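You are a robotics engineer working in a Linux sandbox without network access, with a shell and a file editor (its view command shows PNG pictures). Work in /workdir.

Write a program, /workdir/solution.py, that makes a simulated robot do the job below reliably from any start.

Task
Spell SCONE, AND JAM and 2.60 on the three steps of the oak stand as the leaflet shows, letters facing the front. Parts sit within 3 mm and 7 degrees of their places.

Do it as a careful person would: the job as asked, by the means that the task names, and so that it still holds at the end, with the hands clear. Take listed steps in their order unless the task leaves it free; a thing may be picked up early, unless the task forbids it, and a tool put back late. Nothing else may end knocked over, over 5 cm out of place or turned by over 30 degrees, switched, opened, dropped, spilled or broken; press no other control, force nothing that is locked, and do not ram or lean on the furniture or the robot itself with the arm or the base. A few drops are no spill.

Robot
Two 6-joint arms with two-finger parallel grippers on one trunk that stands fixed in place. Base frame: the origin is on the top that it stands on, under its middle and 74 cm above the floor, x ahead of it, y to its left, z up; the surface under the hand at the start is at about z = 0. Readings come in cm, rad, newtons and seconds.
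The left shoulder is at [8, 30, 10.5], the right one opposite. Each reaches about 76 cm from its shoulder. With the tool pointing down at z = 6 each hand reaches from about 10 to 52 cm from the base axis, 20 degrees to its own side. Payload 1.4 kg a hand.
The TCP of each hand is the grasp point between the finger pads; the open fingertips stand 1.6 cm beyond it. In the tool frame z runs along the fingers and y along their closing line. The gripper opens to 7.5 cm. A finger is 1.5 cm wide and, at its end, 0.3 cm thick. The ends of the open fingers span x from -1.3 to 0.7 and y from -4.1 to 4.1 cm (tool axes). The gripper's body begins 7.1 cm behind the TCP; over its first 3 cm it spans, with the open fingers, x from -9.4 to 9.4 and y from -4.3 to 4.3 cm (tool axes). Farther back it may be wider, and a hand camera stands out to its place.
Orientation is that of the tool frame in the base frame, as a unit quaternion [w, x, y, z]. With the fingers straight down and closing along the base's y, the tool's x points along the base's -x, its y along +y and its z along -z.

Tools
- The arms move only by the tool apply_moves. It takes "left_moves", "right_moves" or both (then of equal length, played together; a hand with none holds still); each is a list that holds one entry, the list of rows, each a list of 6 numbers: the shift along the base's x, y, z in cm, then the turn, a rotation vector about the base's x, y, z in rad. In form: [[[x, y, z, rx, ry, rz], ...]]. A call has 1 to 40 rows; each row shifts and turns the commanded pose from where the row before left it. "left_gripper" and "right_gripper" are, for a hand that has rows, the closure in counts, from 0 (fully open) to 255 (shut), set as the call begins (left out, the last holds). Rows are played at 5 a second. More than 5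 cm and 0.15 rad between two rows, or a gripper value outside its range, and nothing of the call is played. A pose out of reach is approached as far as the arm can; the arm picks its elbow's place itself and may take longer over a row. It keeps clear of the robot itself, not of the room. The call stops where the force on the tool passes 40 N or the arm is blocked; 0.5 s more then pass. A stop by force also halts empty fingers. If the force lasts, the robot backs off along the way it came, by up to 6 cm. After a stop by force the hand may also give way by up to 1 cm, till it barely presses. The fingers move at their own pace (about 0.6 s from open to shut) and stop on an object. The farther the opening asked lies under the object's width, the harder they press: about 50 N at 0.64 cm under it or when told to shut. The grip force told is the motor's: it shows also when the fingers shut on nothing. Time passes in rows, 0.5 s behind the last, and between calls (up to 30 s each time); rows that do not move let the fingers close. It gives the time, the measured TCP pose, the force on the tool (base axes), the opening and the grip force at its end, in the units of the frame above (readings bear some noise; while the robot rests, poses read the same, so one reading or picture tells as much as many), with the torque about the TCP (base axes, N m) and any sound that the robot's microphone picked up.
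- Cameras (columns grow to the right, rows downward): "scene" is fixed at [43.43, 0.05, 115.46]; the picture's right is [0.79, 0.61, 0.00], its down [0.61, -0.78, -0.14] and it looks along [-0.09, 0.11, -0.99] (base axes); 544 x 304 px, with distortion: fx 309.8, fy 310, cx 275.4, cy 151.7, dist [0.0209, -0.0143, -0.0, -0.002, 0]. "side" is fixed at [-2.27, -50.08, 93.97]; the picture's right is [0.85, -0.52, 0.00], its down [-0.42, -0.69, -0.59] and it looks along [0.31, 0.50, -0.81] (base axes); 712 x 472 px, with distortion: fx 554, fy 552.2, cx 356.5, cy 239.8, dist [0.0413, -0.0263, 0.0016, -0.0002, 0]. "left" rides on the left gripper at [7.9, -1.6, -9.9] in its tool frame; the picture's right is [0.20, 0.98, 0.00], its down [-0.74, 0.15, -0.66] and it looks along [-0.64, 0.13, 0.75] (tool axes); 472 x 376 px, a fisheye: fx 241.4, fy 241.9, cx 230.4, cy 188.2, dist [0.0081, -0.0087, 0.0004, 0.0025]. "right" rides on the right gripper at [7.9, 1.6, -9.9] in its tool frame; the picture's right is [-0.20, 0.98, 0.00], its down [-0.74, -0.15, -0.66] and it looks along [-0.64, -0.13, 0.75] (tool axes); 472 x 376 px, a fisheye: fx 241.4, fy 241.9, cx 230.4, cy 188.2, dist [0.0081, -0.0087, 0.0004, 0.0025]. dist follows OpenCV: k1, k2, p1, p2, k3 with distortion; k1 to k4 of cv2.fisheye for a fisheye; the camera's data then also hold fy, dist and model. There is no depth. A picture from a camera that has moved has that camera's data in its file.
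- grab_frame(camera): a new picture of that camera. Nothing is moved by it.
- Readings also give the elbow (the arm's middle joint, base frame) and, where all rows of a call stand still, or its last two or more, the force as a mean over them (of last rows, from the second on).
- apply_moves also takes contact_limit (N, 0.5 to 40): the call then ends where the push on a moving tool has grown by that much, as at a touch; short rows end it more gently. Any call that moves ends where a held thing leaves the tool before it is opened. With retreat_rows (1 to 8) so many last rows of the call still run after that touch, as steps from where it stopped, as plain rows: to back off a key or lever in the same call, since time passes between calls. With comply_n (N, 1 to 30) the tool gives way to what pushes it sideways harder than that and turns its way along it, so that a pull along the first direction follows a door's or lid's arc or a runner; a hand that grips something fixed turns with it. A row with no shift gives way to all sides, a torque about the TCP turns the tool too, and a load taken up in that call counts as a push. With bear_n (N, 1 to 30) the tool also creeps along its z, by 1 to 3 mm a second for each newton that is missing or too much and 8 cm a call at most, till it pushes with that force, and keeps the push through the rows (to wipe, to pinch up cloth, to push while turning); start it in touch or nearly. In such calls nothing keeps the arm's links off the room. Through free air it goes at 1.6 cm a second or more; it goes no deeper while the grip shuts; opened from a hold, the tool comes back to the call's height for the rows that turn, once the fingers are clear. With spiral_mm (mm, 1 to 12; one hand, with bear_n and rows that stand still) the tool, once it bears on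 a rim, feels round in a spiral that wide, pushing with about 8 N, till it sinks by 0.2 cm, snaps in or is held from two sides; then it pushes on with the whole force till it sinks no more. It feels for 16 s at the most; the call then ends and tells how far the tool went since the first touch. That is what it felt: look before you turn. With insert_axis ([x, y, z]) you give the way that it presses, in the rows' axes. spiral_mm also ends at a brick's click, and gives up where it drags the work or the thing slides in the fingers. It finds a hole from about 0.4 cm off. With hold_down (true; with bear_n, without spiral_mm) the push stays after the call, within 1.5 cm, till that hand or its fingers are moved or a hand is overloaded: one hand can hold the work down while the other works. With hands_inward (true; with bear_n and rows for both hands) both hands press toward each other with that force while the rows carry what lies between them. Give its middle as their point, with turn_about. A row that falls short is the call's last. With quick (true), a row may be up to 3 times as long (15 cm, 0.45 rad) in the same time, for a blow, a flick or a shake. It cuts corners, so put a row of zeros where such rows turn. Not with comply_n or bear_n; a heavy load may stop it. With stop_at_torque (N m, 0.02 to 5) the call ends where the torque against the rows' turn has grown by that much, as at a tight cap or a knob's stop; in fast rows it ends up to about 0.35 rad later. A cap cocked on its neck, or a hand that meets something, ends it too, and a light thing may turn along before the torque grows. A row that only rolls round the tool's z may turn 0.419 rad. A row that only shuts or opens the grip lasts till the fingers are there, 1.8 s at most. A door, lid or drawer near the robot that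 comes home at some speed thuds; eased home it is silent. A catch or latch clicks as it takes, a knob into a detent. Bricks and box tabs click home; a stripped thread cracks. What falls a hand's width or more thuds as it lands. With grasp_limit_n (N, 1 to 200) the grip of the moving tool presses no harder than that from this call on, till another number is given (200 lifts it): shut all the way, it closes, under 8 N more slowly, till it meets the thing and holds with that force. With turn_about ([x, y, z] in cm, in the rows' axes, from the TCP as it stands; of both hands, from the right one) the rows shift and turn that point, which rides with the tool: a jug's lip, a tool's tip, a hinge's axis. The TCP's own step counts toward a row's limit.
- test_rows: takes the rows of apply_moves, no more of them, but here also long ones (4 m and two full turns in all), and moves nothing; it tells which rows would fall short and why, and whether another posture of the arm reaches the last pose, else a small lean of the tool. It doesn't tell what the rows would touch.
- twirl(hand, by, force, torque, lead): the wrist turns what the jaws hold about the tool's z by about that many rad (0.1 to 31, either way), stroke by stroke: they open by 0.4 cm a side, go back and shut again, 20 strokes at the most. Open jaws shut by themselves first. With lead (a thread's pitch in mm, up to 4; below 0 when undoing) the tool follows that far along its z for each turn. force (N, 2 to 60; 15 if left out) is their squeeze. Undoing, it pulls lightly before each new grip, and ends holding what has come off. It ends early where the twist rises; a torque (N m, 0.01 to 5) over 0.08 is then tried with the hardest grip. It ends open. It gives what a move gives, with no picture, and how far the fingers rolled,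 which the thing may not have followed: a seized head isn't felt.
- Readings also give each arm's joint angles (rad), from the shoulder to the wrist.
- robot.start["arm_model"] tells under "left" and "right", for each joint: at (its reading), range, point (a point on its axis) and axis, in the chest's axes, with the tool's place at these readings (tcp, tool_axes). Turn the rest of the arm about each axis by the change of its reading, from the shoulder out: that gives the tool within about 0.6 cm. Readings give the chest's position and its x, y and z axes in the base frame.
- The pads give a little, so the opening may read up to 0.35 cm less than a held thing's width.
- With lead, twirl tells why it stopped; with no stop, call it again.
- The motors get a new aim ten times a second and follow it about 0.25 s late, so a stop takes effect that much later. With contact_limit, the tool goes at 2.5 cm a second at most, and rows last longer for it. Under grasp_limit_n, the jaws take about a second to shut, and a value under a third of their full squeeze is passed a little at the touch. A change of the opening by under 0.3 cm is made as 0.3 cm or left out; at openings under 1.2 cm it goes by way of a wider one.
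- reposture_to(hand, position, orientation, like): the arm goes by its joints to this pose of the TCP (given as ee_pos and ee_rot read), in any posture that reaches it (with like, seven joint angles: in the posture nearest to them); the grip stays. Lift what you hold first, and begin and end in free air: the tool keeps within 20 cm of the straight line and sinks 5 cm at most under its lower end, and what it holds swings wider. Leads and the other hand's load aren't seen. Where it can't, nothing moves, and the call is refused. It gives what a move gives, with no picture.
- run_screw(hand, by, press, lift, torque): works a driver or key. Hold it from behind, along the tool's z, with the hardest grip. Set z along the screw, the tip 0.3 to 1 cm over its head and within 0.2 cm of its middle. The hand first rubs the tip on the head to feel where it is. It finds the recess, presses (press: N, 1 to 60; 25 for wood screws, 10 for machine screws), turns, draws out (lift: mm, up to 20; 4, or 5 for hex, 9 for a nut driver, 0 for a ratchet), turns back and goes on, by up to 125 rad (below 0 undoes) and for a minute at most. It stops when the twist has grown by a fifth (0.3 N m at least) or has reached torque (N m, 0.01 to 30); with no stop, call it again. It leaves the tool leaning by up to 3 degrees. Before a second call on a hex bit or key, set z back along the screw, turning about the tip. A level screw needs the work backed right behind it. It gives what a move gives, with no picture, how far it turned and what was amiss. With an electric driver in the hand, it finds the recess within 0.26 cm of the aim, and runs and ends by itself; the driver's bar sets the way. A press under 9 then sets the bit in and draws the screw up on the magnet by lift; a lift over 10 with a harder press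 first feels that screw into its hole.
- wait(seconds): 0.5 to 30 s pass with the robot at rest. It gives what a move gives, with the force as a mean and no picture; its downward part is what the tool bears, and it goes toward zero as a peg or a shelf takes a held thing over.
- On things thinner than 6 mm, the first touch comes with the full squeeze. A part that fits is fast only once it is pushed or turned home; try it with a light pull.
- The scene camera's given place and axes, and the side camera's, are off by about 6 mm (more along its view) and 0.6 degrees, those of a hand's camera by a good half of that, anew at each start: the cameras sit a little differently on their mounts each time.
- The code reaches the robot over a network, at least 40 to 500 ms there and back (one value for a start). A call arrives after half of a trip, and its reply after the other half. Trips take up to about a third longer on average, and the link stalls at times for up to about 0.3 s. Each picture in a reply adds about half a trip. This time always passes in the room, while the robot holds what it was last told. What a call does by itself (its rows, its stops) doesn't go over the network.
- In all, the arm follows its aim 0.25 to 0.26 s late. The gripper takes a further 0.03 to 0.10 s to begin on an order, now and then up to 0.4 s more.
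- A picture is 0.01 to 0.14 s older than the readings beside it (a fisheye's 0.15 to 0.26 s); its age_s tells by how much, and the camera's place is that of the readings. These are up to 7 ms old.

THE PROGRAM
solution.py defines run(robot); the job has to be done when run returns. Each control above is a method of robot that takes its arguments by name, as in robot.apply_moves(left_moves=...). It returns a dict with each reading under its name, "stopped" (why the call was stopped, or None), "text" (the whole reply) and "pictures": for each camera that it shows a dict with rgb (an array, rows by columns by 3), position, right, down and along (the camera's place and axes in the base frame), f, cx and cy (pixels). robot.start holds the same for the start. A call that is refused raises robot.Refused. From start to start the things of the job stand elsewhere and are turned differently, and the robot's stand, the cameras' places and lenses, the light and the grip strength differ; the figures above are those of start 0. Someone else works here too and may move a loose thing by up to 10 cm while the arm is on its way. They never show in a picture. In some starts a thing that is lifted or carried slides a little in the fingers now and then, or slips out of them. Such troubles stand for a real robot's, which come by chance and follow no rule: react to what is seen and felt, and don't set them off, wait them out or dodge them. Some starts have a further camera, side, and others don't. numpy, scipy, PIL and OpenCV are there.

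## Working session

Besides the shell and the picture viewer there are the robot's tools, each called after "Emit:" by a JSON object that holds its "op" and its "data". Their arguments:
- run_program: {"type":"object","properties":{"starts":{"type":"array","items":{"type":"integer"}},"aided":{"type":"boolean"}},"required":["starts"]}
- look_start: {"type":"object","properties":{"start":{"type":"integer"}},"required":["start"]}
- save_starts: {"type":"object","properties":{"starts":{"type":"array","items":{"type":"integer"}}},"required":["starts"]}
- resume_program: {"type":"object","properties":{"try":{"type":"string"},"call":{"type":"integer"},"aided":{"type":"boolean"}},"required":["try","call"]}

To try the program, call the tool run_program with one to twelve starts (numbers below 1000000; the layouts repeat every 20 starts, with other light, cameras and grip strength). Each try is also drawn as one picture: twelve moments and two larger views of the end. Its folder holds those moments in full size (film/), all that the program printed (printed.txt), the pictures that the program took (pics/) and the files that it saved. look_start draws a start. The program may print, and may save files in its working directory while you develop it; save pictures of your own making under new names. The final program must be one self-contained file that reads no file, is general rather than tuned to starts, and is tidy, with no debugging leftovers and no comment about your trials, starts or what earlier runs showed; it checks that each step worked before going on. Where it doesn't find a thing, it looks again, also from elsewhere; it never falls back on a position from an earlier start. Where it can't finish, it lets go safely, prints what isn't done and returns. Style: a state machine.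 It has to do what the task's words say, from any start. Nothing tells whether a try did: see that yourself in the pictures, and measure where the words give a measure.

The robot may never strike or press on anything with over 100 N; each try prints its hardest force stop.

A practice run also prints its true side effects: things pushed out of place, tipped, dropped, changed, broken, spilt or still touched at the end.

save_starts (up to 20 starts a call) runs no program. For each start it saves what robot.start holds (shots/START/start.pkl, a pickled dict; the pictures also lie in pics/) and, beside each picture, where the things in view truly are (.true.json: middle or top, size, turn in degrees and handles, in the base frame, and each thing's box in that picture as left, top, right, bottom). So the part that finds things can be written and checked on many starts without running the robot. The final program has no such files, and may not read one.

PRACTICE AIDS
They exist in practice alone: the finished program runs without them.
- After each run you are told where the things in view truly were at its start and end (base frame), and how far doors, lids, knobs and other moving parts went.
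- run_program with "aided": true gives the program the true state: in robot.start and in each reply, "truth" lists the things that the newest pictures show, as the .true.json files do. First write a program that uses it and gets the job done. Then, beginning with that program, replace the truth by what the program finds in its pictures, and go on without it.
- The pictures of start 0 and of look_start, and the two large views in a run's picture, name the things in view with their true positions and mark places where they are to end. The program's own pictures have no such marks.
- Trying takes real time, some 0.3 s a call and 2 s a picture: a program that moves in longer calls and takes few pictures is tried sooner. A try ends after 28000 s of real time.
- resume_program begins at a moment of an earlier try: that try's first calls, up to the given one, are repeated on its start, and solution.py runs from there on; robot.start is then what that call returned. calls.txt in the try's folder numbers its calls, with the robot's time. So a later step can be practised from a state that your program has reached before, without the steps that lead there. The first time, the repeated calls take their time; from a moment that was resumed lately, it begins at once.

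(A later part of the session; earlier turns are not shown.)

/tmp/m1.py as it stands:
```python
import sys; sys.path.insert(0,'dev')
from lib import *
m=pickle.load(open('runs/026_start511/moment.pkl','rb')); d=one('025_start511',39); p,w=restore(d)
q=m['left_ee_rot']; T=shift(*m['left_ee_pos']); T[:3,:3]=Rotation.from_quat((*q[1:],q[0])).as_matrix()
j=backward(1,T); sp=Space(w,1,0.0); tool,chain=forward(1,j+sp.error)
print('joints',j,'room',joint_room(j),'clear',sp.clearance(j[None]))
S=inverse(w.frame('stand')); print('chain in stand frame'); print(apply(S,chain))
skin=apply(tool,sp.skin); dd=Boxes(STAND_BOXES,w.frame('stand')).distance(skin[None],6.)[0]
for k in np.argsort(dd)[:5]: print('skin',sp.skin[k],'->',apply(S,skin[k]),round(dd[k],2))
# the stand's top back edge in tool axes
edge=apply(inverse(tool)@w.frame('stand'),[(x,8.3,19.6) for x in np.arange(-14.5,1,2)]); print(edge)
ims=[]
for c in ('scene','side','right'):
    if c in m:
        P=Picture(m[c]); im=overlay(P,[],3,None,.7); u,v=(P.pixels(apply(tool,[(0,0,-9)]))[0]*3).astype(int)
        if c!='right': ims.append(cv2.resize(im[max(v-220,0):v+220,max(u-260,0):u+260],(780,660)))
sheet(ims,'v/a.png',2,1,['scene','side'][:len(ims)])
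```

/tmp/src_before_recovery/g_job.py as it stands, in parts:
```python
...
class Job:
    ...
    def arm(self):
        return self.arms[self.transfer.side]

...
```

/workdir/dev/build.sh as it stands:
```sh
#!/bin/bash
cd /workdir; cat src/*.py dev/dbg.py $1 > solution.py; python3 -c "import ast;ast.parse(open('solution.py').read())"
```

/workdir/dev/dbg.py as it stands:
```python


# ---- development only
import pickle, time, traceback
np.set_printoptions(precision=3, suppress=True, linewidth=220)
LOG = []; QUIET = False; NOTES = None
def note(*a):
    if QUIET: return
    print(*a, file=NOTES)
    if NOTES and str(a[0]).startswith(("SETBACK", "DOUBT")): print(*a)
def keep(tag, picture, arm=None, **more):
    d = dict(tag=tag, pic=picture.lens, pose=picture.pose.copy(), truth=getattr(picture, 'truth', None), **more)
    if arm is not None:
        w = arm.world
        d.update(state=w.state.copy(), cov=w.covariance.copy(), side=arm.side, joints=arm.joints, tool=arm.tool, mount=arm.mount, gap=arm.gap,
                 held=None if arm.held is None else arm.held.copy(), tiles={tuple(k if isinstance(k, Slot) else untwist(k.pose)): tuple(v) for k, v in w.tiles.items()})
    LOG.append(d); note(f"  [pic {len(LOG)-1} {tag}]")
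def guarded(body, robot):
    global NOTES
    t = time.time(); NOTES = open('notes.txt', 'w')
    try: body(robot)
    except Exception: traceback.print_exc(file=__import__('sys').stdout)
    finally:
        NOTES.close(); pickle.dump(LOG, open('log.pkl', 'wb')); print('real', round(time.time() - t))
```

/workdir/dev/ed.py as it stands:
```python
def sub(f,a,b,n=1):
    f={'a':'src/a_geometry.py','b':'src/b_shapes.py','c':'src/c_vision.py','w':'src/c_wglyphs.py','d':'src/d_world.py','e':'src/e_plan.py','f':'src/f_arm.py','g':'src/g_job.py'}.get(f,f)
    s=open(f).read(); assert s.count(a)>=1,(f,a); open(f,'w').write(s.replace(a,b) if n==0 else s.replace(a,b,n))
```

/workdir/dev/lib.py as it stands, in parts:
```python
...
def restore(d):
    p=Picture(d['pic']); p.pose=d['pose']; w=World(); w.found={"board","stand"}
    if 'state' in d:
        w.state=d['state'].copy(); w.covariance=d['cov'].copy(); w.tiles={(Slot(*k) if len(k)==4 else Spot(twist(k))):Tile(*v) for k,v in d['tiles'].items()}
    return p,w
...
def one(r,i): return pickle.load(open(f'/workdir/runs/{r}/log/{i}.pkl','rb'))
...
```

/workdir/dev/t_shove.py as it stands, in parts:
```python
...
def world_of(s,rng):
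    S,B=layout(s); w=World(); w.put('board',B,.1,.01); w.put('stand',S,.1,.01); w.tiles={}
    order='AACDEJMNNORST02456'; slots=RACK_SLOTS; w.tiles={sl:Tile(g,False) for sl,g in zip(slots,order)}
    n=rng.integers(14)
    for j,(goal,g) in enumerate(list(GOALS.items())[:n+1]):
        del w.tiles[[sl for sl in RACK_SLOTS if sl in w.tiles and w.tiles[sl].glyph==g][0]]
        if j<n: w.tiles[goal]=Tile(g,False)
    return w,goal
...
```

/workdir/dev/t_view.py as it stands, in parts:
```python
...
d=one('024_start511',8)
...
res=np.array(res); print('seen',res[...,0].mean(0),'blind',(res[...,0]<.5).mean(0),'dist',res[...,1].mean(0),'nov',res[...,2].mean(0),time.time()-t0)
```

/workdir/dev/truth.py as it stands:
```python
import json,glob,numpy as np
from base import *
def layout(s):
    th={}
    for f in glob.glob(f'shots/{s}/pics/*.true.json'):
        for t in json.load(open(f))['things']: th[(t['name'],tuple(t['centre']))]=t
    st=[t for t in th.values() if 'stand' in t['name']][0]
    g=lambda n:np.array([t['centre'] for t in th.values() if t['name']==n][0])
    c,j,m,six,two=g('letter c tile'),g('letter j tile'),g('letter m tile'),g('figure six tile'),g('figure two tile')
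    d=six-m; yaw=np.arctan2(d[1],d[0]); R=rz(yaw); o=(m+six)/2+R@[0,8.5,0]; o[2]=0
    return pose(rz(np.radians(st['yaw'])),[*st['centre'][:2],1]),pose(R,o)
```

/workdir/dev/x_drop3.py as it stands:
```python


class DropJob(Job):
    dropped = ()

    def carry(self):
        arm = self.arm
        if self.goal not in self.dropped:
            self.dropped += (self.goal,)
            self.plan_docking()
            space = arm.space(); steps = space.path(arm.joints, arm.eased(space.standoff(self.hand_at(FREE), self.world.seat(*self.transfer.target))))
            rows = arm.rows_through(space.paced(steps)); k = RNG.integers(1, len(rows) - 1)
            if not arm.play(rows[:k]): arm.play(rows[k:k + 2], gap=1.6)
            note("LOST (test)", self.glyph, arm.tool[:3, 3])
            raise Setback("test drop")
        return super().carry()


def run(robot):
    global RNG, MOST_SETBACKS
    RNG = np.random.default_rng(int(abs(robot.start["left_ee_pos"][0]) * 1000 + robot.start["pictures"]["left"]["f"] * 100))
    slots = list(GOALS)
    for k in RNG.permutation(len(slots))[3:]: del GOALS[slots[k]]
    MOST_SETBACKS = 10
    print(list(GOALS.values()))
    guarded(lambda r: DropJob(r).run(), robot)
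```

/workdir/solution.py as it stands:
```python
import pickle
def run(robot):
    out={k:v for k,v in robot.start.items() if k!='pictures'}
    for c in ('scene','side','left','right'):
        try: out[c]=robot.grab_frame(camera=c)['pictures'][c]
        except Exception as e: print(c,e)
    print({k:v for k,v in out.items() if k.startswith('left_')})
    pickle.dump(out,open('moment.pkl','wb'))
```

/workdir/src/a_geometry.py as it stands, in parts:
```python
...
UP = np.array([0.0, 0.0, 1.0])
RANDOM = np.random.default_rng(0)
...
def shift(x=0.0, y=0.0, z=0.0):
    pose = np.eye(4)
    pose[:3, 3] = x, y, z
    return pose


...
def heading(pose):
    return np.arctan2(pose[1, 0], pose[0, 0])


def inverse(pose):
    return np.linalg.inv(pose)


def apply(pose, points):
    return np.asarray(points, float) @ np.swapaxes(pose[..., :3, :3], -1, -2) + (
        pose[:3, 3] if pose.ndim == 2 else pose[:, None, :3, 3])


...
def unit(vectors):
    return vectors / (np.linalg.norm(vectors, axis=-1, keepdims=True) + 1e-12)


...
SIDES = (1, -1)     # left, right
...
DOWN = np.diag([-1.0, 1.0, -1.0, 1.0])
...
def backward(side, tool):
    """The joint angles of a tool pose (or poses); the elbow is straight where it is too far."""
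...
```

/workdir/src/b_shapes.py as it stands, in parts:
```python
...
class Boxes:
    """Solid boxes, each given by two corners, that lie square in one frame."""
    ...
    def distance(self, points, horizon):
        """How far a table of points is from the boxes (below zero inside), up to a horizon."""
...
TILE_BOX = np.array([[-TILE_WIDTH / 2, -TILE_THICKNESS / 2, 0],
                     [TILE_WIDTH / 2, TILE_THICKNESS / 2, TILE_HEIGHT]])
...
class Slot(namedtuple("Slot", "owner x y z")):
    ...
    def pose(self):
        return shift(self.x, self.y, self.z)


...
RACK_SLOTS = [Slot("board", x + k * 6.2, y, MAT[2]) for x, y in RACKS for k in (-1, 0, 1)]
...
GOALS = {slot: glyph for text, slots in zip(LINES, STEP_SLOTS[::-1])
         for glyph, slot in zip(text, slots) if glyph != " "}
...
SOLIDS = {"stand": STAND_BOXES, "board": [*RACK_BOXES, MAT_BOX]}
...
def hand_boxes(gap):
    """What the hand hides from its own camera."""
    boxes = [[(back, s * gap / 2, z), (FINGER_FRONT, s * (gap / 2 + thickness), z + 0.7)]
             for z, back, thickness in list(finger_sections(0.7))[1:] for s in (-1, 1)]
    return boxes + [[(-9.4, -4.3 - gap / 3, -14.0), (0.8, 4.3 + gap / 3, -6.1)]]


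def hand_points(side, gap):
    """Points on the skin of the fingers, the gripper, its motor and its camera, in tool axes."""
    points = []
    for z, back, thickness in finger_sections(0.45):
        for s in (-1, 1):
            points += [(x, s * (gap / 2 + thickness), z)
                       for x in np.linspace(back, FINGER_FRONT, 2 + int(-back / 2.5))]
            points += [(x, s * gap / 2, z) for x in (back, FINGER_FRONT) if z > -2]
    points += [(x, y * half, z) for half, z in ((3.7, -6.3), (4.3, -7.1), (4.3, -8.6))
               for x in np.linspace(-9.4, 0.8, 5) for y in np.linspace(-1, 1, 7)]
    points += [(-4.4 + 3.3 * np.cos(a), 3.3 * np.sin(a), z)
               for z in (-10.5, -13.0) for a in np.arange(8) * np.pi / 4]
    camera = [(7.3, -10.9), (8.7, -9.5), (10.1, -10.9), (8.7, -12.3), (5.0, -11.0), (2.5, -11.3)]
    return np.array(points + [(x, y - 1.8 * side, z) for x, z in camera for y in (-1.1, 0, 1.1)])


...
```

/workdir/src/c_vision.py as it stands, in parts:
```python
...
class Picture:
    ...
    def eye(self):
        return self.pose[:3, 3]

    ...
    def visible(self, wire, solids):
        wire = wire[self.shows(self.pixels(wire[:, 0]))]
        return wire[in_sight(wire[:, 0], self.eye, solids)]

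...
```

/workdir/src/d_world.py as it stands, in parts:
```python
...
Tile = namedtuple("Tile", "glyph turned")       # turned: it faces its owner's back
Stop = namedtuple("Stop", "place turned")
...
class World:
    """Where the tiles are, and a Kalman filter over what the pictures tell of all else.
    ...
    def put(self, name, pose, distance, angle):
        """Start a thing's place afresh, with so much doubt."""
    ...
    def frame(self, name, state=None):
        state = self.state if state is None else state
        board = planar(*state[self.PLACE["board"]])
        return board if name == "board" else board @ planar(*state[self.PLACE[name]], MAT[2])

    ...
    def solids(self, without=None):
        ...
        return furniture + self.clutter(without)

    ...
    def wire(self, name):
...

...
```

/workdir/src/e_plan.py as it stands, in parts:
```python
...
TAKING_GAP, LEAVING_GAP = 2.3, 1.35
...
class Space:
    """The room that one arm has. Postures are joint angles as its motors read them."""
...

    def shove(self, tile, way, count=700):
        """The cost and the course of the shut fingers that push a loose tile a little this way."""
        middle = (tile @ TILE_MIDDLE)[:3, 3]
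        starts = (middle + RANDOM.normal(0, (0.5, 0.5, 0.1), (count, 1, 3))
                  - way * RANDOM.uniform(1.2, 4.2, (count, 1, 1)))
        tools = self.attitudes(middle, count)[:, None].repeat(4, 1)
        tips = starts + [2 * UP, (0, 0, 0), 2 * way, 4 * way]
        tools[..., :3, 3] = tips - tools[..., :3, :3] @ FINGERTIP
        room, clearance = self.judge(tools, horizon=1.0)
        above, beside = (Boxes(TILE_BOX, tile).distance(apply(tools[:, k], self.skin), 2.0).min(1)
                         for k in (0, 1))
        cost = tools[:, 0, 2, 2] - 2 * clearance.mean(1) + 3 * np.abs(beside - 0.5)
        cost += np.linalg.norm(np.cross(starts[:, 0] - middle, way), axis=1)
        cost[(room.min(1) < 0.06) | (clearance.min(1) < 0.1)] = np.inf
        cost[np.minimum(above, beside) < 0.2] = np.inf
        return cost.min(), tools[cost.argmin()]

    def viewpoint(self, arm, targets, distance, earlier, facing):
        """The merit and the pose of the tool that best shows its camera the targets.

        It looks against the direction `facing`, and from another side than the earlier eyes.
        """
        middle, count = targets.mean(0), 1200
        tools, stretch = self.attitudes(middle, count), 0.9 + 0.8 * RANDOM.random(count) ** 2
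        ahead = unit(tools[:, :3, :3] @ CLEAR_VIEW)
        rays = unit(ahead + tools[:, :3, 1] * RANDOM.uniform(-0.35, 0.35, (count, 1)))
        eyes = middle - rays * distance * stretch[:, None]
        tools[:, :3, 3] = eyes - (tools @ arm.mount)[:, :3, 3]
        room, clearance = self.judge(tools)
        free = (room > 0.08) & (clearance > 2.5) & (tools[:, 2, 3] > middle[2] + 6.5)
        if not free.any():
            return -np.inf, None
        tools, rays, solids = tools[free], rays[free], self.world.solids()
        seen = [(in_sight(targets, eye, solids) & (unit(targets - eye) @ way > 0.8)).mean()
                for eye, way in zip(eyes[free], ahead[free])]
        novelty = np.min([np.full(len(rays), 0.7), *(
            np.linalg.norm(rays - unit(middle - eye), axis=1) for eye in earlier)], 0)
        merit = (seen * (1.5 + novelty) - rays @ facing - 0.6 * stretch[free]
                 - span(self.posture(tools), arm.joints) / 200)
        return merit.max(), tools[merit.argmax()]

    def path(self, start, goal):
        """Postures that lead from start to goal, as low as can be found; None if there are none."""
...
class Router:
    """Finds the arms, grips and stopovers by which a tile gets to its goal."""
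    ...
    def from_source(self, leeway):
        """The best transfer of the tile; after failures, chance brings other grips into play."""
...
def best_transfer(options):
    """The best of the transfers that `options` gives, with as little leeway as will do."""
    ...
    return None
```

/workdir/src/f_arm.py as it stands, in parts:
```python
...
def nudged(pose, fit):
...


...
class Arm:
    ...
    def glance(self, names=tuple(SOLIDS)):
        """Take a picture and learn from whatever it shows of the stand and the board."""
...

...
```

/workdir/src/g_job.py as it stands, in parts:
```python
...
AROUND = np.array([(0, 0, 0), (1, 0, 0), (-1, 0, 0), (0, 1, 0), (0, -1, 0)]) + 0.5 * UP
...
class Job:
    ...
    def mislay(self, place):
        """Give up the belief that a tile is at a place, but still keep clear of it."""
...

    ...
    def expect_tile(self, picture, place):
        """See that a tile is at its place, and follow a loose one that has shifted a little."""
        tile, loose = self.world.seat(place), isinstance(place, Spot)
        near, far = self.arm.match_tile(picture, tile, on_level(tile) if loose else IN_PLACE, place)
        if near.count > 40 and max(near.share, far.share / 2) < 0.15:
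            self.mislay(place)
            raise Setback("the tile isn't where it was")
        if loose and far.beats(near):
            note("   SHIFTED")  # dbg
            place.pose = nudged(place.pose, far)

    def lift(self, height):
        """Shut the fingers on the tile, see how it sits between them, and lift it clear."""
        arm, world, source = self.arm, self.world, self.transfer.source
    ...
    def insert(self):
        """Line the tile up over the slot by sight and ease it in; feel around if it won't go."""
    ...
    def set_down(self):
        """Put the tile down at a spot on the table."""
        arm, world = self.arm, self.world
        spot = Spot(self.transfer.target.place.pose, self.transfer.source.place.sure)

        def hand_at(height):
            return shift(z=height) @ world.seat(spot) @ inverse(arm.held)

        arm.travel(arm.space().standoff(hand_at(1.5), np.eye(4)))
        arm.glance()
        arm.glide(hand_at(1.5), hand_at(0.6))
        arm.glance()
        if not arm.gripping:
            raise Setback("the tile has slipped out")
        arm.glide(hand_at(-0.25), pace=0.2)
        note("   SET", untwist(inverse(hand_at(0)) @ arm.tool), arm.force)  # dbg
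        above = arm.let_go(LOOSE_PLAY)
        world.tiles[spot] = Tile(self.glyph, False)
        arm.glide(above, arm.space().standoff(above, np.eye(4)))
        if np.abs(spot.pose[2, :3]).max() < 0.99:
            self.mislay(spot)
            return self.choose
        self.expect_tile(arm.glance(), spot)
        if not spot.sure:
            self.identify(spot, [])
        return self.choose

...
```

```bash
cd /workdir; export OMP_NUM_THREADS=1 OPENBLAS_NUM_THREADS=1
python3 - <<'EOF'
import sys; sys.path.insert(0,'dev')
from ed import sub
sub('b','''    points += [(x, y * half, z) for half, z in ((3.7, -6.3), (4.3, -7.1), (4.3, -8.6))
               for x in np.linspace(-9.4, 0.8, 5) for y in np.linspace(-1, 1, 7)]
''','''    points += [(x, y * half, z) for half, z in ((3.7, -6.3), (4.3, -7.1), (4.3, -8.6))
               for row, y in enumerate(np.linspace(-1, 1, 7))
               for x in np.linspace(-9.4, 0.8, 9)[row % 2::1 + row % 6 // 1 > 0]]
''' .replace('[row % 2::1 + row % 6 // 1 > 0]','[row % 2::2 if row % 6 else 1]'))
sub('b','''    camera = [(7.3, -10.9), (8.7, -9.5), (10.1, -10.9), (8.7, -12.3), (5.0, -11.0), (2.5, -11.3)]
''','''    camera = [(8.7, -9.5), (10.1, -10.9), (8.7, -12.3), (8.0, -10.2), (9.4, -10.2),
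              *np.linspace((7.3, -10.9), (0.5, -11.4), 8)]
''')
sub('e','''        starts = (middle + RANDOM.normal(0, (0.5, 0.5, 0.1), (count, 1, 3))
''','''        starts = (middle + RANDOM.normal(0, (0.9, 0.9, 0.1), (count, 1, 3))
''')
sub('e','''        above, beside = (Boxes(TILE_BOX, tile).distance(apply(tools[:, k], self.skin), 2.0).min(1)
                         for k in (0, 1))
''','''        above, beside, midway = (
            Boxes(TILE_BOX, tile).distance(apply(tools[:, k], self.skin), 2.0).min(1)
            for k in range(3))
''')
sub('e','''        cost[np.minimum(above, beside) < 0.2] = np.inf
''','''        cost[(np.minimum(above, beside) < 0.2) | (midway > -0.1)] = np.inf
''')
sub('e','def shove(self, tile, way, count=700):','def shove(self, tile, way, count=1000):')
sub('e','''        It looks against the direction `facing`, and from another side than the earlier eyes.
''','''        It looks against the direction `facing`, from another side than the earlier eyes, and with
        enough of the board or the stand in the picture to tell where it is.
''')
sub('e','''        merit = (seen * (1.5 + novelty) - rays @ facing - 0.6 * stretch[free]
''','''        landmarks = np.vstack([self.world.wire(name)[::10, 0] for name in SOLIDS])
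        x, y, z = unit(apply(inverse(tools @ arm.mount), landmarks)).T
        bearings = ((z > 0.72) & (np.abs(y) < 0.55)).sum(0).clip(max=20) / 20
        merit = (seen * (1.5 + novelty) + 1.5 * bearings - rays @ facing - 0.6 * stretch[free]
''')
sub('e','x, y, z = unit(apply(inverse(tools @ arm.mount), landmarks)).T','_, down, along = unit(apply(inverse(tools @ arm.mount), landmarks)).T')
sub('e','((z > 0.72) & (np.abs(y) < 0.55))','((along > 0.72) & (np.abs(down) < 0.55))')
sub('g','''        """See that a tile is at its place, and follow a loose one that has shifted a little."""
''','''        """See that a tile is at its place, or follow a loose one; tell whether it shows plainly."""
''')
sub('g','''            place.pose = nudged(place.pose, far)

''','''            place.pose = nudged(place.pose, far)
        return max(near.share, far.share) > 0.4

''')
sub('g','''        if np.abs(spot.pose[2, :3]).max() < 0.99:
            self.mislay(spot)
            return self.choose
        self.expect_tile(arm.glance(), spot)
        if not spot.sure:
''','''        leaning = np.abs(spot.pose[2, :3]).max() < 0.99
        if leaning or not self.expect_tile(arm.glance(), spot):
            self.mislay(spot)
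        elif not spot.sure:
''')
EOF
sed -n '/^def hand_points/,/^def arm_boxes/p' src/b_shapes.py; python3 /tmp/m1.py | head -1; python3 dev/t_view.py
cat > dev/t_view2.py <<'EOF'
import sys; sys.path.insert(0,'dev')
from t_shove import *
class A: pass
rng=np.random.default_rng(0); d=one('024_start511',8); p,_=restore(d); res={}
for k in range(60):
    s=rng.integers(20); w,goal=world_of(s,rng)
    xy=[(-47.5,-6),(47.5,-6),(-15,-20),(15,-20),(52,-18),(-30,-24)][k%6]; place=apply(w.frame('board'),[(*xy,1)])[0]
    w.hazards.append(Boxes([place - (2, 2, 3), place + (2, 2, 3.5)])); eyes=[]
    for j in range(3):
        opts=[]
        for side in SIDES:
            a=A(); a.side=side; a.mount=d['mount'].copy()
            if side!=d['side']: M=np.diag([1,-1,1,1.]); a.mount=M@a.mount@np.diag([-1,1,1,1.])
            a.joints=backward(side,shift(35,side*20,20)@DOWN)
            m,t=Space(w,side,TAKING_GAP).viewpoint(a,place+AROUND,18,eyes,.3*UP); opts.append((m,t,a))
        m,t,a=max(opts,key=lambda o:o[0])
        if t is None: res.setdefault(xy,[]).append((0,0)); continue
        p.pose=t@a.mount; nov=min([1]+[np.linalg.norm(unit(place-p.eye)-unit(place-e)) for e in eyes]); eyes.append(p.eye.copy())
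        n=max(len(p.visible(w.wire(n),w.solids()+[Boxes(hand_boxes(2.3),t,.12)])) for n in SOLIDS); res.setdefault(xy,[]).append((n,nov))
for xy,r in res.items(): r=np.array(r); print(xy,'landmarks',np.percentile(r[:,0],[0,10,50]),'nov',r[:,1].reshape(-1,3).mean(0))
EOF
python3 dev/t_view2.py
```

```text
def hand_points(side, gap):
    """Points on the skin of the fingers, the gripper, its motor and its camera, in tool axes."""
    points = []
    for z, back, thickness in finger_sections(0.45):
        for s in (-1, 1):
            points += [(x, s * (gap / 2 + thickness), z)
                       for x in np.linspace(back, FINGER_FRONT, 2 + int(-back / 2.5))]
            points += [(x, s * gap / 2, z) for x in (back, FINGER_FRONT) if z > -2]
    points += [(x, y * half, z) for half, z in ((3.7, -6.3), (4.3, -7.1), (4.3, -8.6))
               for row, y in enumerate(np.linspace(-1, 1, 7))
               for x in np.linspace(-9.4, 0.8, 9)[row % 2::2 if row % 6 else 1]]
    points += [(-4.4 + 3.3 * np.cos(a), 3.3 * np.sin(a), z)
               for z in (-10.5, -13.0) for a in np.arange(8) * np.pi / 4]
    camera = [(8.7, -9.5), (10.1, -10.9), (8.7, -12.3), (8.0, -10.2), (9.4, -10.2),
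              *np.linspace((7.3, -10.9), (0.5, -11.4), 8)]
    return np.array(points + [(x, y - 1.8 * side, z) for x, z in camera for y in (-1.1, 0, 1.1)])


def arm_boxes(side, joints):
joints [0.247 0.719 1.028 1.344 1.118 0.148] room 0.19169052585955892 clear [-0.223]
seen [1. 1. 1.] blind [0. 0. 0.] dist [20.448 21.333 21.175] nov [1.    0.787 0.65 ] 19.140613794326782
(-47.5, -6) landmarks [140.  154.9 280.5] nov [1.    0.689 0.659]
(47.5, -6) landmarks [154.  219.3 344. ] nov [1.    0.713 0.649]
(-15, -20) landmarks [ 40.  126.6 211.5] nov [1.    0.8   0.743]
(15, -20) landmarks [ 65. 102. 212.] nov [1.    0.779 0.748]
(52, -18) landmarks [ 33.   67.4 296. ] nov [1.    0.665 0.638]
(-30, -24) landmarks [ 44.  110.2 249. ] nov [1.    0.779 0.61 ]
```

```bash
cd /workdir; export OMP_NUM_THREADS=1 OPENBLAS_NUM_THREADS=1
python3 - <<'EOF'
import sys; sys.path.insert(0,'dev')
from ed import sub
sub('b','''    points += [(x, y * half, z) for half, z in ((3.7, -6.3), (4.3, -7.1), (4.3, -8.6))
               for row, y in enumerate(np.linspace(-1, 1, 7))
               for x in np.linspace(-9.4, 0.8, 9)[row % 2::2 if row % 6 else 1]]
''','''    for x, y in itertools.product(np.linspace(-9.4, 0.8, 9), np.linspace(-1, 1, 7)):
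        points.append((x, 3.7 * y, -6.3))
        if abs(y) == 1 or abs(x + 4.3) > 5:
            points += [(x, 4.3 * y, z) for z in (-7.1, -8.6)]
''')
EOF
cat > dev/t_all.py <<'EOF'
import sys; sys.path.insert(0,'dev')
from t_shove import *
for s in range(int(sys.argv[1]),20,2):
    S,B=layout(s); w=World(); w.put('board',B,.1,.01); w.put('stand',S,.1,.01)
    w.tiles={sl:Tile(g,False) for sl,g in zip(RACK_SLOTS,'AACDEJMNNORST02456')}; out=[]; t0=time.time()
    for goal,g in GOALS.items():
        for hop in range(5):
            src=[Stop(p,t.turned) for p,t in w.tiles.items() if t.glyph==g and not(p in GOALS and t==Tile(GOALS[p],False))]
            src=[x for x in src if x.place not in RACK_SLOTS] or src
            rs=[Router(w,goal,x,[]) for x in src]; t=best_transfer(lambda l:[r.from_source(l) for r in rs])
            if t is None: out.append(g+'NONE'); break
            if hop==0: out.append(f'{g}{t.cost:.1f}')
            del w.tiles[t.source.place]; w.tiles[t.target.place]=Tile(g,t.target.turned)
            if t.target==Stop(goal,False): break
    print(s,round(np.degrees(heading(S))),*out,f'{time.time()-t0:.0f}s',flush=True)
EOF
(python3 dev/t_all.py 0 > /tmp/a0 & python3 dev/t_all.py 1 > /tmp/a1; wait); sort -n /tmp/a0 /tmp/a1
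```

```text
0 -171 S0.8 C3.3 O0.6 N2.1 E2.2 A0.5 N0.4 D0.3 J0.2 A0.1 M0.1 20.0 60.0 00.0 1s
1 -90 S1.1 C0.7 O0.8 N1.0 E1.1 A0.0 N0.0 D0.0 J0.1 A0.2 M0.4 20.0 60.0 00.0 1s
2 -91 S1.7 C0.6 O0.8 N0.8 E1.0 A0.0 N0.0 D0.0 J0.1 A0.2 M0.6 20.0 60.0 00.0 1s
3 -20 S1.6 C0.6 O1.0 N0.8 E1.0 A0.0 N0.5 D0.0 J0.1 A0.2 M0.4 20.0 60.0 00.0 2s
4 -91 S2.1 C0.8 O1.0 N0.8 E0.8 A0.0 N0.0 D0.0 J0.1 A0.1 M1.0 20.0 60.0 00.0 1s
5 -175 S2.7 C0.8 O1.0 N0.6 E0.5 A0.2 N0.1 D0.1 J0.0 A0.0 M0.0 20.5 60.3 00.2 1s
6 -54 S3.9 C0.6 O5.8 N0.8 E1.6 A0.0 N0.1 D0.0 J0.1 A0.4 M5.1 20.0 60.0 00.0 8s
7 -164 S1.0 C5.8 O0.6 N1.9 E5.6 A0.4 N0.3 D0.3 J0.2 A0.1 M0.1 20.0 60.0 00.0 7s
8 100 S2.1 C1.0 O2.4 N1.4 E0.8 A0.5 N5.7 D0.2 J0.0 A0.0 M0.0 20.3 60.4 00.6 4s
9 -90 S5.4 C0.7 O1.0 N0.5 E0.6 A0.0 N0.0 D0.2 J0.1 A0.0 M5.0 20.1 60.0 00.0 6s
10 -177 S1.6 C0.8 O1.0 N0.6 E0.6 A0.2 N0.1 D0.1 J0.0 A0.0 M0.0 20.3 60.2 00.1 1s
11 -91 S2.6 C0.7 O1.0 N0.7 E0.8 A0.0 N0.0 D0.0 J0.1 A0.1 M1.5 20.0 60.0 00.0 1s
12 -81 S1.7 C0.6 O0.8 N0.8 E1.0 A0.0 N0.0 D0.0 J0.4 A0.1 M0.4 20.0 60.0 00.0 1s
13 -90 S1.1 C0.7 O0.8 N1.0 E1.1 A0.0 N0.0 D0.0 J0.1 A0.2 M0.4 20.0 60.0 00.0 1s
14 -56 S2.8 C0.5 O5.6 N0.8 E1.0 A0.0 N0.7 D0.0 J0.3 A0.2 M1.0 20.0 60.0 00.0 4s
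15 -90 S0.9 C0.8 O0.7 N0.8 E2.1 A0.0 N0.0 D0.1 J0.2 A0.4 M0.8 20.0 60.1 00.0 1s
16 -91 S2.1 C0.7 O0.9 N0.8 E0.8 A0.0 N0.0 D0.0 J0.1 A0.1 M1.0 20.0 60.0 00.0 1s
17 -168 S6.1 C1.5 O0.8 N0.8 E0.7 A0.2 N0.2 D0.1 J0.1 A0.0 M0.0 20.3 60.5 00.0 4s
18 -92 S1.0 C0.7 O0.8 N0.8 E1.0 A0.0 N0.0 D0.0 J0.1 A0.2 M0.6 20.0 60.0 00.0 1s
19 -90 S1.1 C0.8 O0.8 N0.9 E1.0 A0.0 N0.0 D0.0 J0.1 A0.2 M0.4 20.0 60.0 00.0 1s
```

```bash
cd /workdir; dev/build.sh dev/x_drop3.py
```

```text
(no output)
```

Emit:
{"op": "run_program", "data": {"starts": [600,601,608,615,618,619], "aided": true}}

```text
start 600: the program ran to its end; ended at 652 s after 226 calls; force stops 0; side effects: none; picture: runs/027_start600/film.png
truly, at the start (base frame, cm): oak letter stand middle [34.6, -4.0, 10.8], turned -171.0 degrees; letter a tile middle [45.2, 36.1, 3.8], turned -90.0 degrees; letter a tile middle [45.2, 29.9, 3.8], turned -90.0 degrees; letter c tile middle [45.2, 23.7, 3.8], turned -90.0 degrees; letter d tile middle [36.7, 36.1, 3.8], turned -90.0 degrees; letter e tile middle [36.7, 29.9, 3.8], turned -90.0 degrees; letter j tile middle [36.7, 23.7, 3.8], turned -90.0 degrees; letter m tile middle [28.2, 36.1, 3.8], turned -90.0 degrees; letter n tile middle [28.2, 29.9, 3.8], turned -90.0 degrees; letter n tile middle [28.2, 23.7, 3.8], turned -90.0 degrees; letter o tile middle [45.1, -21.9, 3.8], turned -90.0 degrees; letter s tile middle [45.1, -34.3, 3.8], turned -90.0 degrees; figure nought tile middle [36.6, -28.1, 3.8], turned -90.0 degrees; figure two tile middle [36.6, -34.3, 3.8], turned -90.0 degrees; figure six tile middle [28.1, -34.3, 3.8], turned -90.0 degrees; letter r tile middle [45.1, -28.1, 3.8], turned -90.0 degrees
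truly, at the end (base frame, cm): oak letter stand middle [34.6, -4.0, 10.8], turned -171.0 degrees; letter a tile middle [45.2, 36.1, 3.8], turned -90.0 degrees; letter a tile middle [45.2, 29.9, 3.8], turned -90.0 degrees; letter c tile middle [45.2, 23.7, 3.8], turned -91.0 degrees; letter d tile middle [36.7, 36.1, 3.8], turned -90.0 degrees; letter e tile middle [27.8, -9.8, 12.6], turned -171.0 degrees; letter j tile middle [36.7, 23.7, 3.8], turned -90.0 degrees; letter m tile middle [28.2, 36.1, 3.8], turned -90.0 degrees; letter n tile middle [42.0, -2.3, 8.8], turned -171.0 degrees; letter n tile middle [28.2, 23.7, 3.8], turned -90.0 degrees; letter o tile middle [35.4, -8.6, 12.6], turned -171.0 degrees; letter s tile middle [45.1, -34.3, 3.8], turned -90.0 degrees; figure nought tile middle [36.6, -28.1, 3.8], turned -90.0 degrees; figure two tile middle [36.6, -34.3, 3.8], turned -90.0 degrees; figure six tile middle [28.1, -34.3, 3.8], turned -90.0 degrees; figure five tile middle [28.1, -28.1, 3.8], turned -90.0 degrees
['O', 'E', 'N']
Setback in carry: test drop
Setback in carry: test drop
Setback in carry: test drop
real 991

start 601: the program ran to its end; ended at 677 s after 248 calls; force stops 0; side effects: none; picture: runs/027_start601/film.png
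truly, at the start (base frame, cm): oak letter stand middle [34.0, 0.0, 10.8], turned -90.0 degrees; letter a tile middle [45.0, 35.2, 3.8], turned -90.0 degrees; letter a tile middle [45.0, 29.0, 3.8], turned -90.0 degrees; letter c tile middle [45.0, 22.8, 3.8], turned -90.0 degrees; letter d tile middle [36.5, 35.2, 3.8], turned -90.0 degrees; letter e tile middle [36.5, 29.0, 3.8], turned -90.0 degrees; letter j tile middle [36.5, 22.8, 3.8], turned -90.0 degrees; letter m tile middle [28.0, 35.2, 3.8], turned -90.0 degrees; letter n tile middle [28.0, 29.0, 3.8], turned -90.0 degrees; letter n tile middle [28.0, 22.8, 3.8], turned -90.0 degrees; letter o tile middle [45.0, -22.8, 3.8], turned -90.0 degrees; letter s tile middle [45.0, -35.2, 3.8], turned -90.0 degrees; figure nought tile middle [36.5, -29.0, 3.8], turned -90.0 degrees; figure two tile middle [36.5, -35.2, 3.8], turned -90.0 degrees; figure six tile middle [28.0, -35.2, 3.8], turned -90.0 degrees; letter r tile middle [45.0, -29.0, 3.8], turned -90.0 degrees
truly, at the end (base frame, cm): oak letter stand middle [34.0, 0.0, 10.8], turned -90.0 degrees; letter a tile middle [45.0, 35.2, 3.8], turned -90.0 degrees; letter a tile middle [45.0, 29.0, 3.8], turned -90.0 degrees; letter c tile middle [45.0, 22.8, 3.8], turned -90.0 degrees; letter d tile middle [36.5, 35.2, 3.8], turned -90.0 degrees; letter e tile middle [36.5, 29.0, 3.8], turned -90.0 degrees; letter j tile middle [36.5, 22.8, 3.8], turned -90.0 degrees; letter m tile middle [33.5, -11.4, 8.8], turned -90.0 degrees; letter n tile middle [28.0, 29.0, 3.8], turned -90.0 degrees; letter n tile middle [28.0, 22.8, 3.8], turned -90.0 degrees; letter o tile middle [38.7, 0.0, 12.6], turned -90.0 degrees; letter s tile middle [45.0, -35.2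, 3.8], turned -90.0 degrees; figure nought tile middle [36.5, -29.0, 3.8], turned -90.0 degrees; figure two tile middle [28.3, 3.8, 5.0], turned -90.0 degrees; figure six tile middle [28.0, -35.2, 3.8], turned -90.0 degrees; figure five tile middle [28.0, -29.0, 3.8], turned -90.0 degrees
['O', 'M', '2']
Setback in carry: test drop
Setback in carry: test drop
Setback in carry: test drop
real 1078

start 608: the program ran to its end; ended at 1163 s after 411 calls; force stops 0; side effects: none; picture: runs/027_start608/film.png
truly, at the start (base frame, cm): oak letter stand middle [38.2, 3.3, 10.8], turned 100.0 degrees; letter a tile middle [45.0, 35.2, 3.8], turned -90.0 degrees; letter a tile middle [45.0, 29.0, 3.8], turned -90.0 degrees; letter c tile middle [45.0, 22.8, 3.8], turned -90.0 degrees; letter d tile middle [36.5, 35.2, 3.8], turned -90.0 degrees; letter e tile middle [36.5, 29.0, 3.8], turned -90.0 degrees; letter j tile middle [36.5, 22.8, 3.8], turned -90.0 degrees; letter m tile middle [28.0, 35.2, 3.8], turned -90.0 degrees; letter n tile middle [28.0, 29.0, 3.8], turned -90.0 degrees; letter n tile middle [28.0, 22.8, 3.8], turned -90.0 degrees; letter o tile middle [45.0, -22.8, 3.8], turned -90.0 degrees; letter s tile middle [45.0, -35.2, 3.8], turned -90.0 degrees; figure nought tile middle [36.5, -29.0, 3.8], turned -90.0 degrees; figure two tile middle [36.5, -35.2, 3.8], turned -90.0 degrees; figure six tile middle [28.0, -35.2, 3.8], turned -90.0 degrees; letter r tile middle [45.0, -29.0, 3.8], turned -90.0 degrees
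truly, at the end (base frame, cm): oak letter stand middle [38.4, 3.3, 10.8], turned 101.0 degrees; letter a tile middle [41.0, -7.8, 8.8], turned 101.0 degrees; letter a tile middle [45.0, 29.0, 3.8], turned -90.0 degrees; letter c tile middle [45.0, 22.8, 3.8], turned -90.0 degrees; letter d tile middle [36.5, 35.2, 3.8], turned -90.0 degrees; letter e tile middle [36.7, 29.0, 3.8], turned -90.0 degrees; letter j tile middle [36.5, 22.8, 3.8], turned -90.0 degrees; letter m tile middle [28.0, 35.2, 3.8], turned -90.0 degrees; letter n tile middle [33.0, 6.1, 12.6], turned 101.0 degrees; letter n tile middle [28.0, 22.8, 3.8], turned -90.0 degrees; letter o tile middle [45.2, -22.8, 3.8], turned -90.0 degrees; letter s tile middle [45.0, -35.2, 3.8], turned -90.0 degrees; figure nought tile middle [36.5, -29.0, 3.8], turned -90.0 degrees; figure two tile middle [36.5, -35.2, 3.8], turned -90.0 degrees; figure six tile middle [43.9, 4.4, 5.0], turned 101.0 degrees; figure five tile middle [28.0, -29.0, 3.8], turned -90.0 degrees
['N', 'A', '6']
Setback in carry: test drop
Setback in carry: test drop
Setback in set_down: the hand was stopped: stopped in row 19 (right hand): the held thing left the tool; the commanded pose is now the measured one
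Setback in gather: the hand was stopped: stopped in row 6 (right hand): the arm was blocked (forearm on something outside); the commanded pose is now the measured one
Setback in carry: test drop
Setback in insert: the tile won't go into its slot
real 2003

start 615: the program ran to its end; ended at 871 s after 287 calls; force stops 0; side effects: none; picture: runs/027_start615/film.png
truly, at the start (base frame, cm): oak letter stand middle [34.0, -5.0, 10.8], turned -90.0 degrees; letter a tile middle [45.0, 30.2, 3.8], turned -90.0 degrees; letter a tile middle [45.0, 24.0, 3.8], turned -90.0 degrees; letter c tile middle [45.0, 17.8, 3.8], turned -90.0 degrees; letter d tile middle [36.5, 30.2, 3.8], turned -90.0 degrees; letter e tile middle [36.5, 24.0, 3.8], turned -90.0 degrees; letter j tile middle [36.5, 17.8, 3.8], turned -90.0 degrees; letter m tile middle [28.0, 30.2, 3.8], turned -90.0 degrees; letter n tile middle [28.0, 24.0, 3.8], turned -90.0 degrees; letter n tile middle [28.0, 17.8, 3.8], turned -90.0 degrees; letter o tile middle [45.0, -27.8, 3.8], turned -90.0 degrees; letter s tile middle [45.0, -40.2, 3.8], turned -90.0 degrees; figure nought tile middle [36.5, -34.0, 3.8], turned -90.0 degrees; figure two tile middle [36.5, -40.2, 3.8], turned -90.0 degrees; figure six tile middle [28.0, -40.2, 3.8], turned -90.0 degrees; letter t tile middle [36.5, -27.8, 3.8], turned -90.0 degrees
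truly, at the end (base frame, cm): oak letter stand middle [34.0, -5.0, 10.8], turned -90.0 degrees; letter a tile middle [45.0, 30.2, 3.8], turned -90.0 degrees; letter a tile middle [45.0, 24.0, 3.8], turned -90.0 degrees; letter c tile middle [45.0, 17.8, 3.8], turned -90.0 degrees; letter d tile middle [33.5, -1.2, 8.8], turned -90.0 degrees; letter e tile middle [36.5, 24.0, 3.8], turned -90.0 degrees; letter j tile middle [36.5, 17.8, 3.8], turned -90.0 degrees; letter m tile middle [28.0, 30.2, 3.8], turned -90.0 degrees; letter n tile middle [28.0, 24.0, 3.8], turned -90.0 degrees; letter n tile middle [28.0, 17.8, 3.8], turned -90.0 degrees; letter o tile middle [38.7, -5.0, 12.6], turned -90.0 degrees; letter s tile middle [38.7, 2.6, 12.6], turned -90.0 degrees; figure nought tile middle [36.5, -34.0, 3.8], turned -90.0 degrees; figure two tile middle [36.5, -40.2, 3.8], turned -90.0 degrees; figure six tile middle [28.0, -40.2, 3.8], turned -90.0 degrees; figure five tile middle [28.0, -34.0, 3.8], turned -90.0 degrees
['S', 'O', 'D']
Setback in carry: test drop
Setback in shove: no hand can get at the tile S
Setback in shove: no hand can get at the tile S
Setback in carry: test drop
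Setback in carry: test drop
real 1379

start 618: the program ran to its end; ended at 548 s after 197 calls; force stops 0; side effects: none; picture: runs/027_start618/film.png
truly, at the start (base frame, cm): oak letter stand middle [32.7, 0.1, 10.8], turned -92.0 degrees; letter a tile middle [45.0, 34.9, 3.8], turned -92.0 degrees; letter a tile middle [44.8, 28.7, 3.8], turned -92.0 degrees; letter c tile middle [44.5, 22.5, 3.8], turned -92.0 degrees; letter d tile middle [36.5, 35.2, 3.8], turned -92.0 degrees; letter e tile middle [36.3, 29.0, 3.8], turned -92.0 degrees; letter j tile middle [36.0, 22.8, 3.8], turned -92.0 degrees; letter m tile middle [28.0, 35.5, 3.8], turned -92.0 degrees; letter n tile middle [27.8, 29.3, 3.8], turned -92.0 degrees; letter n tile middle [27.5, 23.1, 3.8], turned -92.0 degrees; letter o tile middle [42.7, -23.1, 3.8], turned -92.0 degrees; letter s tile middle [42.2, -35.5, 3.8], turned -92.0 degrees; figure nought tile middle [34.0, -28.9, 3.8], turned -92.0 degrees; figure two tile middle [33.7, -35.1, 3.8], turned -92.0 degrees; figure six tile middle [25.2, -34.8, 3.8], turned -92.0 degrees; letter r tile middle [42.5, -29.3, 3.8], turned -92.0 degrees
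truly, at the end (base frame, cm): oak letter stand middle [32.7, 0.1, 10.8], turned -92.0 degrees; letter a tile middle [32.6, 11.6, 8.8], turned -93.0 degrees; letter a tile middle [44.8, 28.7, 3.8], turned -92.0 degrees; letter c tile middle [44.5, 22.5, 3.8], turned -92.0 degrees; letter d tile middle [32.3, 4.0, 8.8], turned -92.0 degrees; letter e tile middle [36.3, 29.0, 3.8], turned -92.0 degrees; letter j tile middle [36.0, 22.8, 3.8], turned -92.0 degrees; letter m tile middle [28.0, 35.6, 3.8], turned -92.0 degrees; letter n tile middle [27.8, 29.3, 3.8], turned -92.0 degrees; letter n tile middle [27.5, 23.1, 3.8], turned -92.0 degrees; letter o tile middle [42.7, -23.1, 3.8], turned -92.0 degrees; letter s tile middle [42.2, -35.5, 3.8], turned -92.0 degrees; figure nought tile middle [34.0, -28.9, 3.8], turned -92.0 degrees; figure two tile middle [33.7, -35.1, 3.8], turned -92.0 degrees; figure six tile middle [26.9, 0.3, 5.0], turned -93.0 degrees; figure five tile middle [25.5, -28.6, 3.8], turned -92.0 degrees
['A', 'D', '6']
Setback in carry: test drop
Setback in carry: test drop
Setback in carry: test drop
real 809

start 619: the program ran to its end; ended at 636 s after 224 calls; force stops 0; side effects: none; picture: runs/027_start619/film.png
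truly, at the start (base frame, cm): oak letter stand middle [33.6, 0.4, 10.8], turned -90.0 degrees; letter a tile middle [44.8, 35.5, 3.8], turned -90.0 degrees; letter a tile middle [44.7, 29.3, 3.8], turned -90.0 degrees; letter c tile middle [44.7, 23.1, 3.8], turned -90.0 degrees; letter d tile middle [36.3, 35.6, 3.8], turned -90.0 degrees; letter e tile middle [36.2, 29.4, 3.8], turned -90.0 degrees; letter j tile middle [36.2, 23.2, 3.8], turned -90.0 degrees; letter m tile middle [27.8, 35.6, 3.8], turned -90.0 degrees; letter n tile middle [27.7, 29.4, 3.8], turned -90.0 degrees; letter n tile middle [27.7, 23.2, 3.8], turned -90.0 degrees; letter o tile middle [44.4, -22.5, 3.8], turned -90.0 degrees; letter s tile middle [44.3, -34.9, 3.8], turned -90.0 degrees; figure nought tile middle [35.8, -28.6, 3.8], turned -90.0 degrees; figure two tile middle [35.8, -34.8, 3.8], turned -90.0 degrees; figure six tile middle [27.3, -34.8, 3.8], turned -90.0 degrees; letter r tile middle [44.3, -28.7, 3.8], turned -90.0 degrees
truly, at the end (base frame, cm): oak letter stand middle [33.6, 0.4, 10.8], turned -90.0 degrees; letter a tile middle [44.8, 35.5, 3.8], turned -90.0 degrees; letter a tile middle [33.0, -7.2, 8.8], turned -90.0 degrees; letter c tile middle [38.3, 4.2, 12.6], turned -90.0 degrees; letter d tile middle [36.3, 35.6, 3.8], turned -90.0 degrees; letter e tile middle [36.2, 29.4, 3.8], turned -90.0 degrees; letter j tile middle [36.2, 23.2, 3.8], turned -90.0 degrees; letter m tile middle [27.8, 35.6, 3.8], turned -90.0 degrees; letter n tile middle [38.2, -3.5, 12.6], turned -90.0 degrees; letter n tile middle [27.7, 23.2, 3.8], turned -90.0 degrees; letter o tile middle [44.4, -22.5, 3.8], turned -90.0 degrees; letter s tile middle [44.3, -34.9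, 3.8], turned -90.0 degrees; figure nought tile middle [35.8, -28.6, 3.8], turned -90.0 degrees; figure two tile middle [35.8, -34.8, 3.8], turned -90.0 degrees; figure six tile middle [27.3, -34.8, 3.8], turned -90.0 degrees; figure five tile middle [27.3, -28.6, 3.8], turned -90.0 degrees
['C', 'N', 'A']
Setback in carry: test drop
Setback in carry: test drop
Setback in carry: test drop
real 972
```

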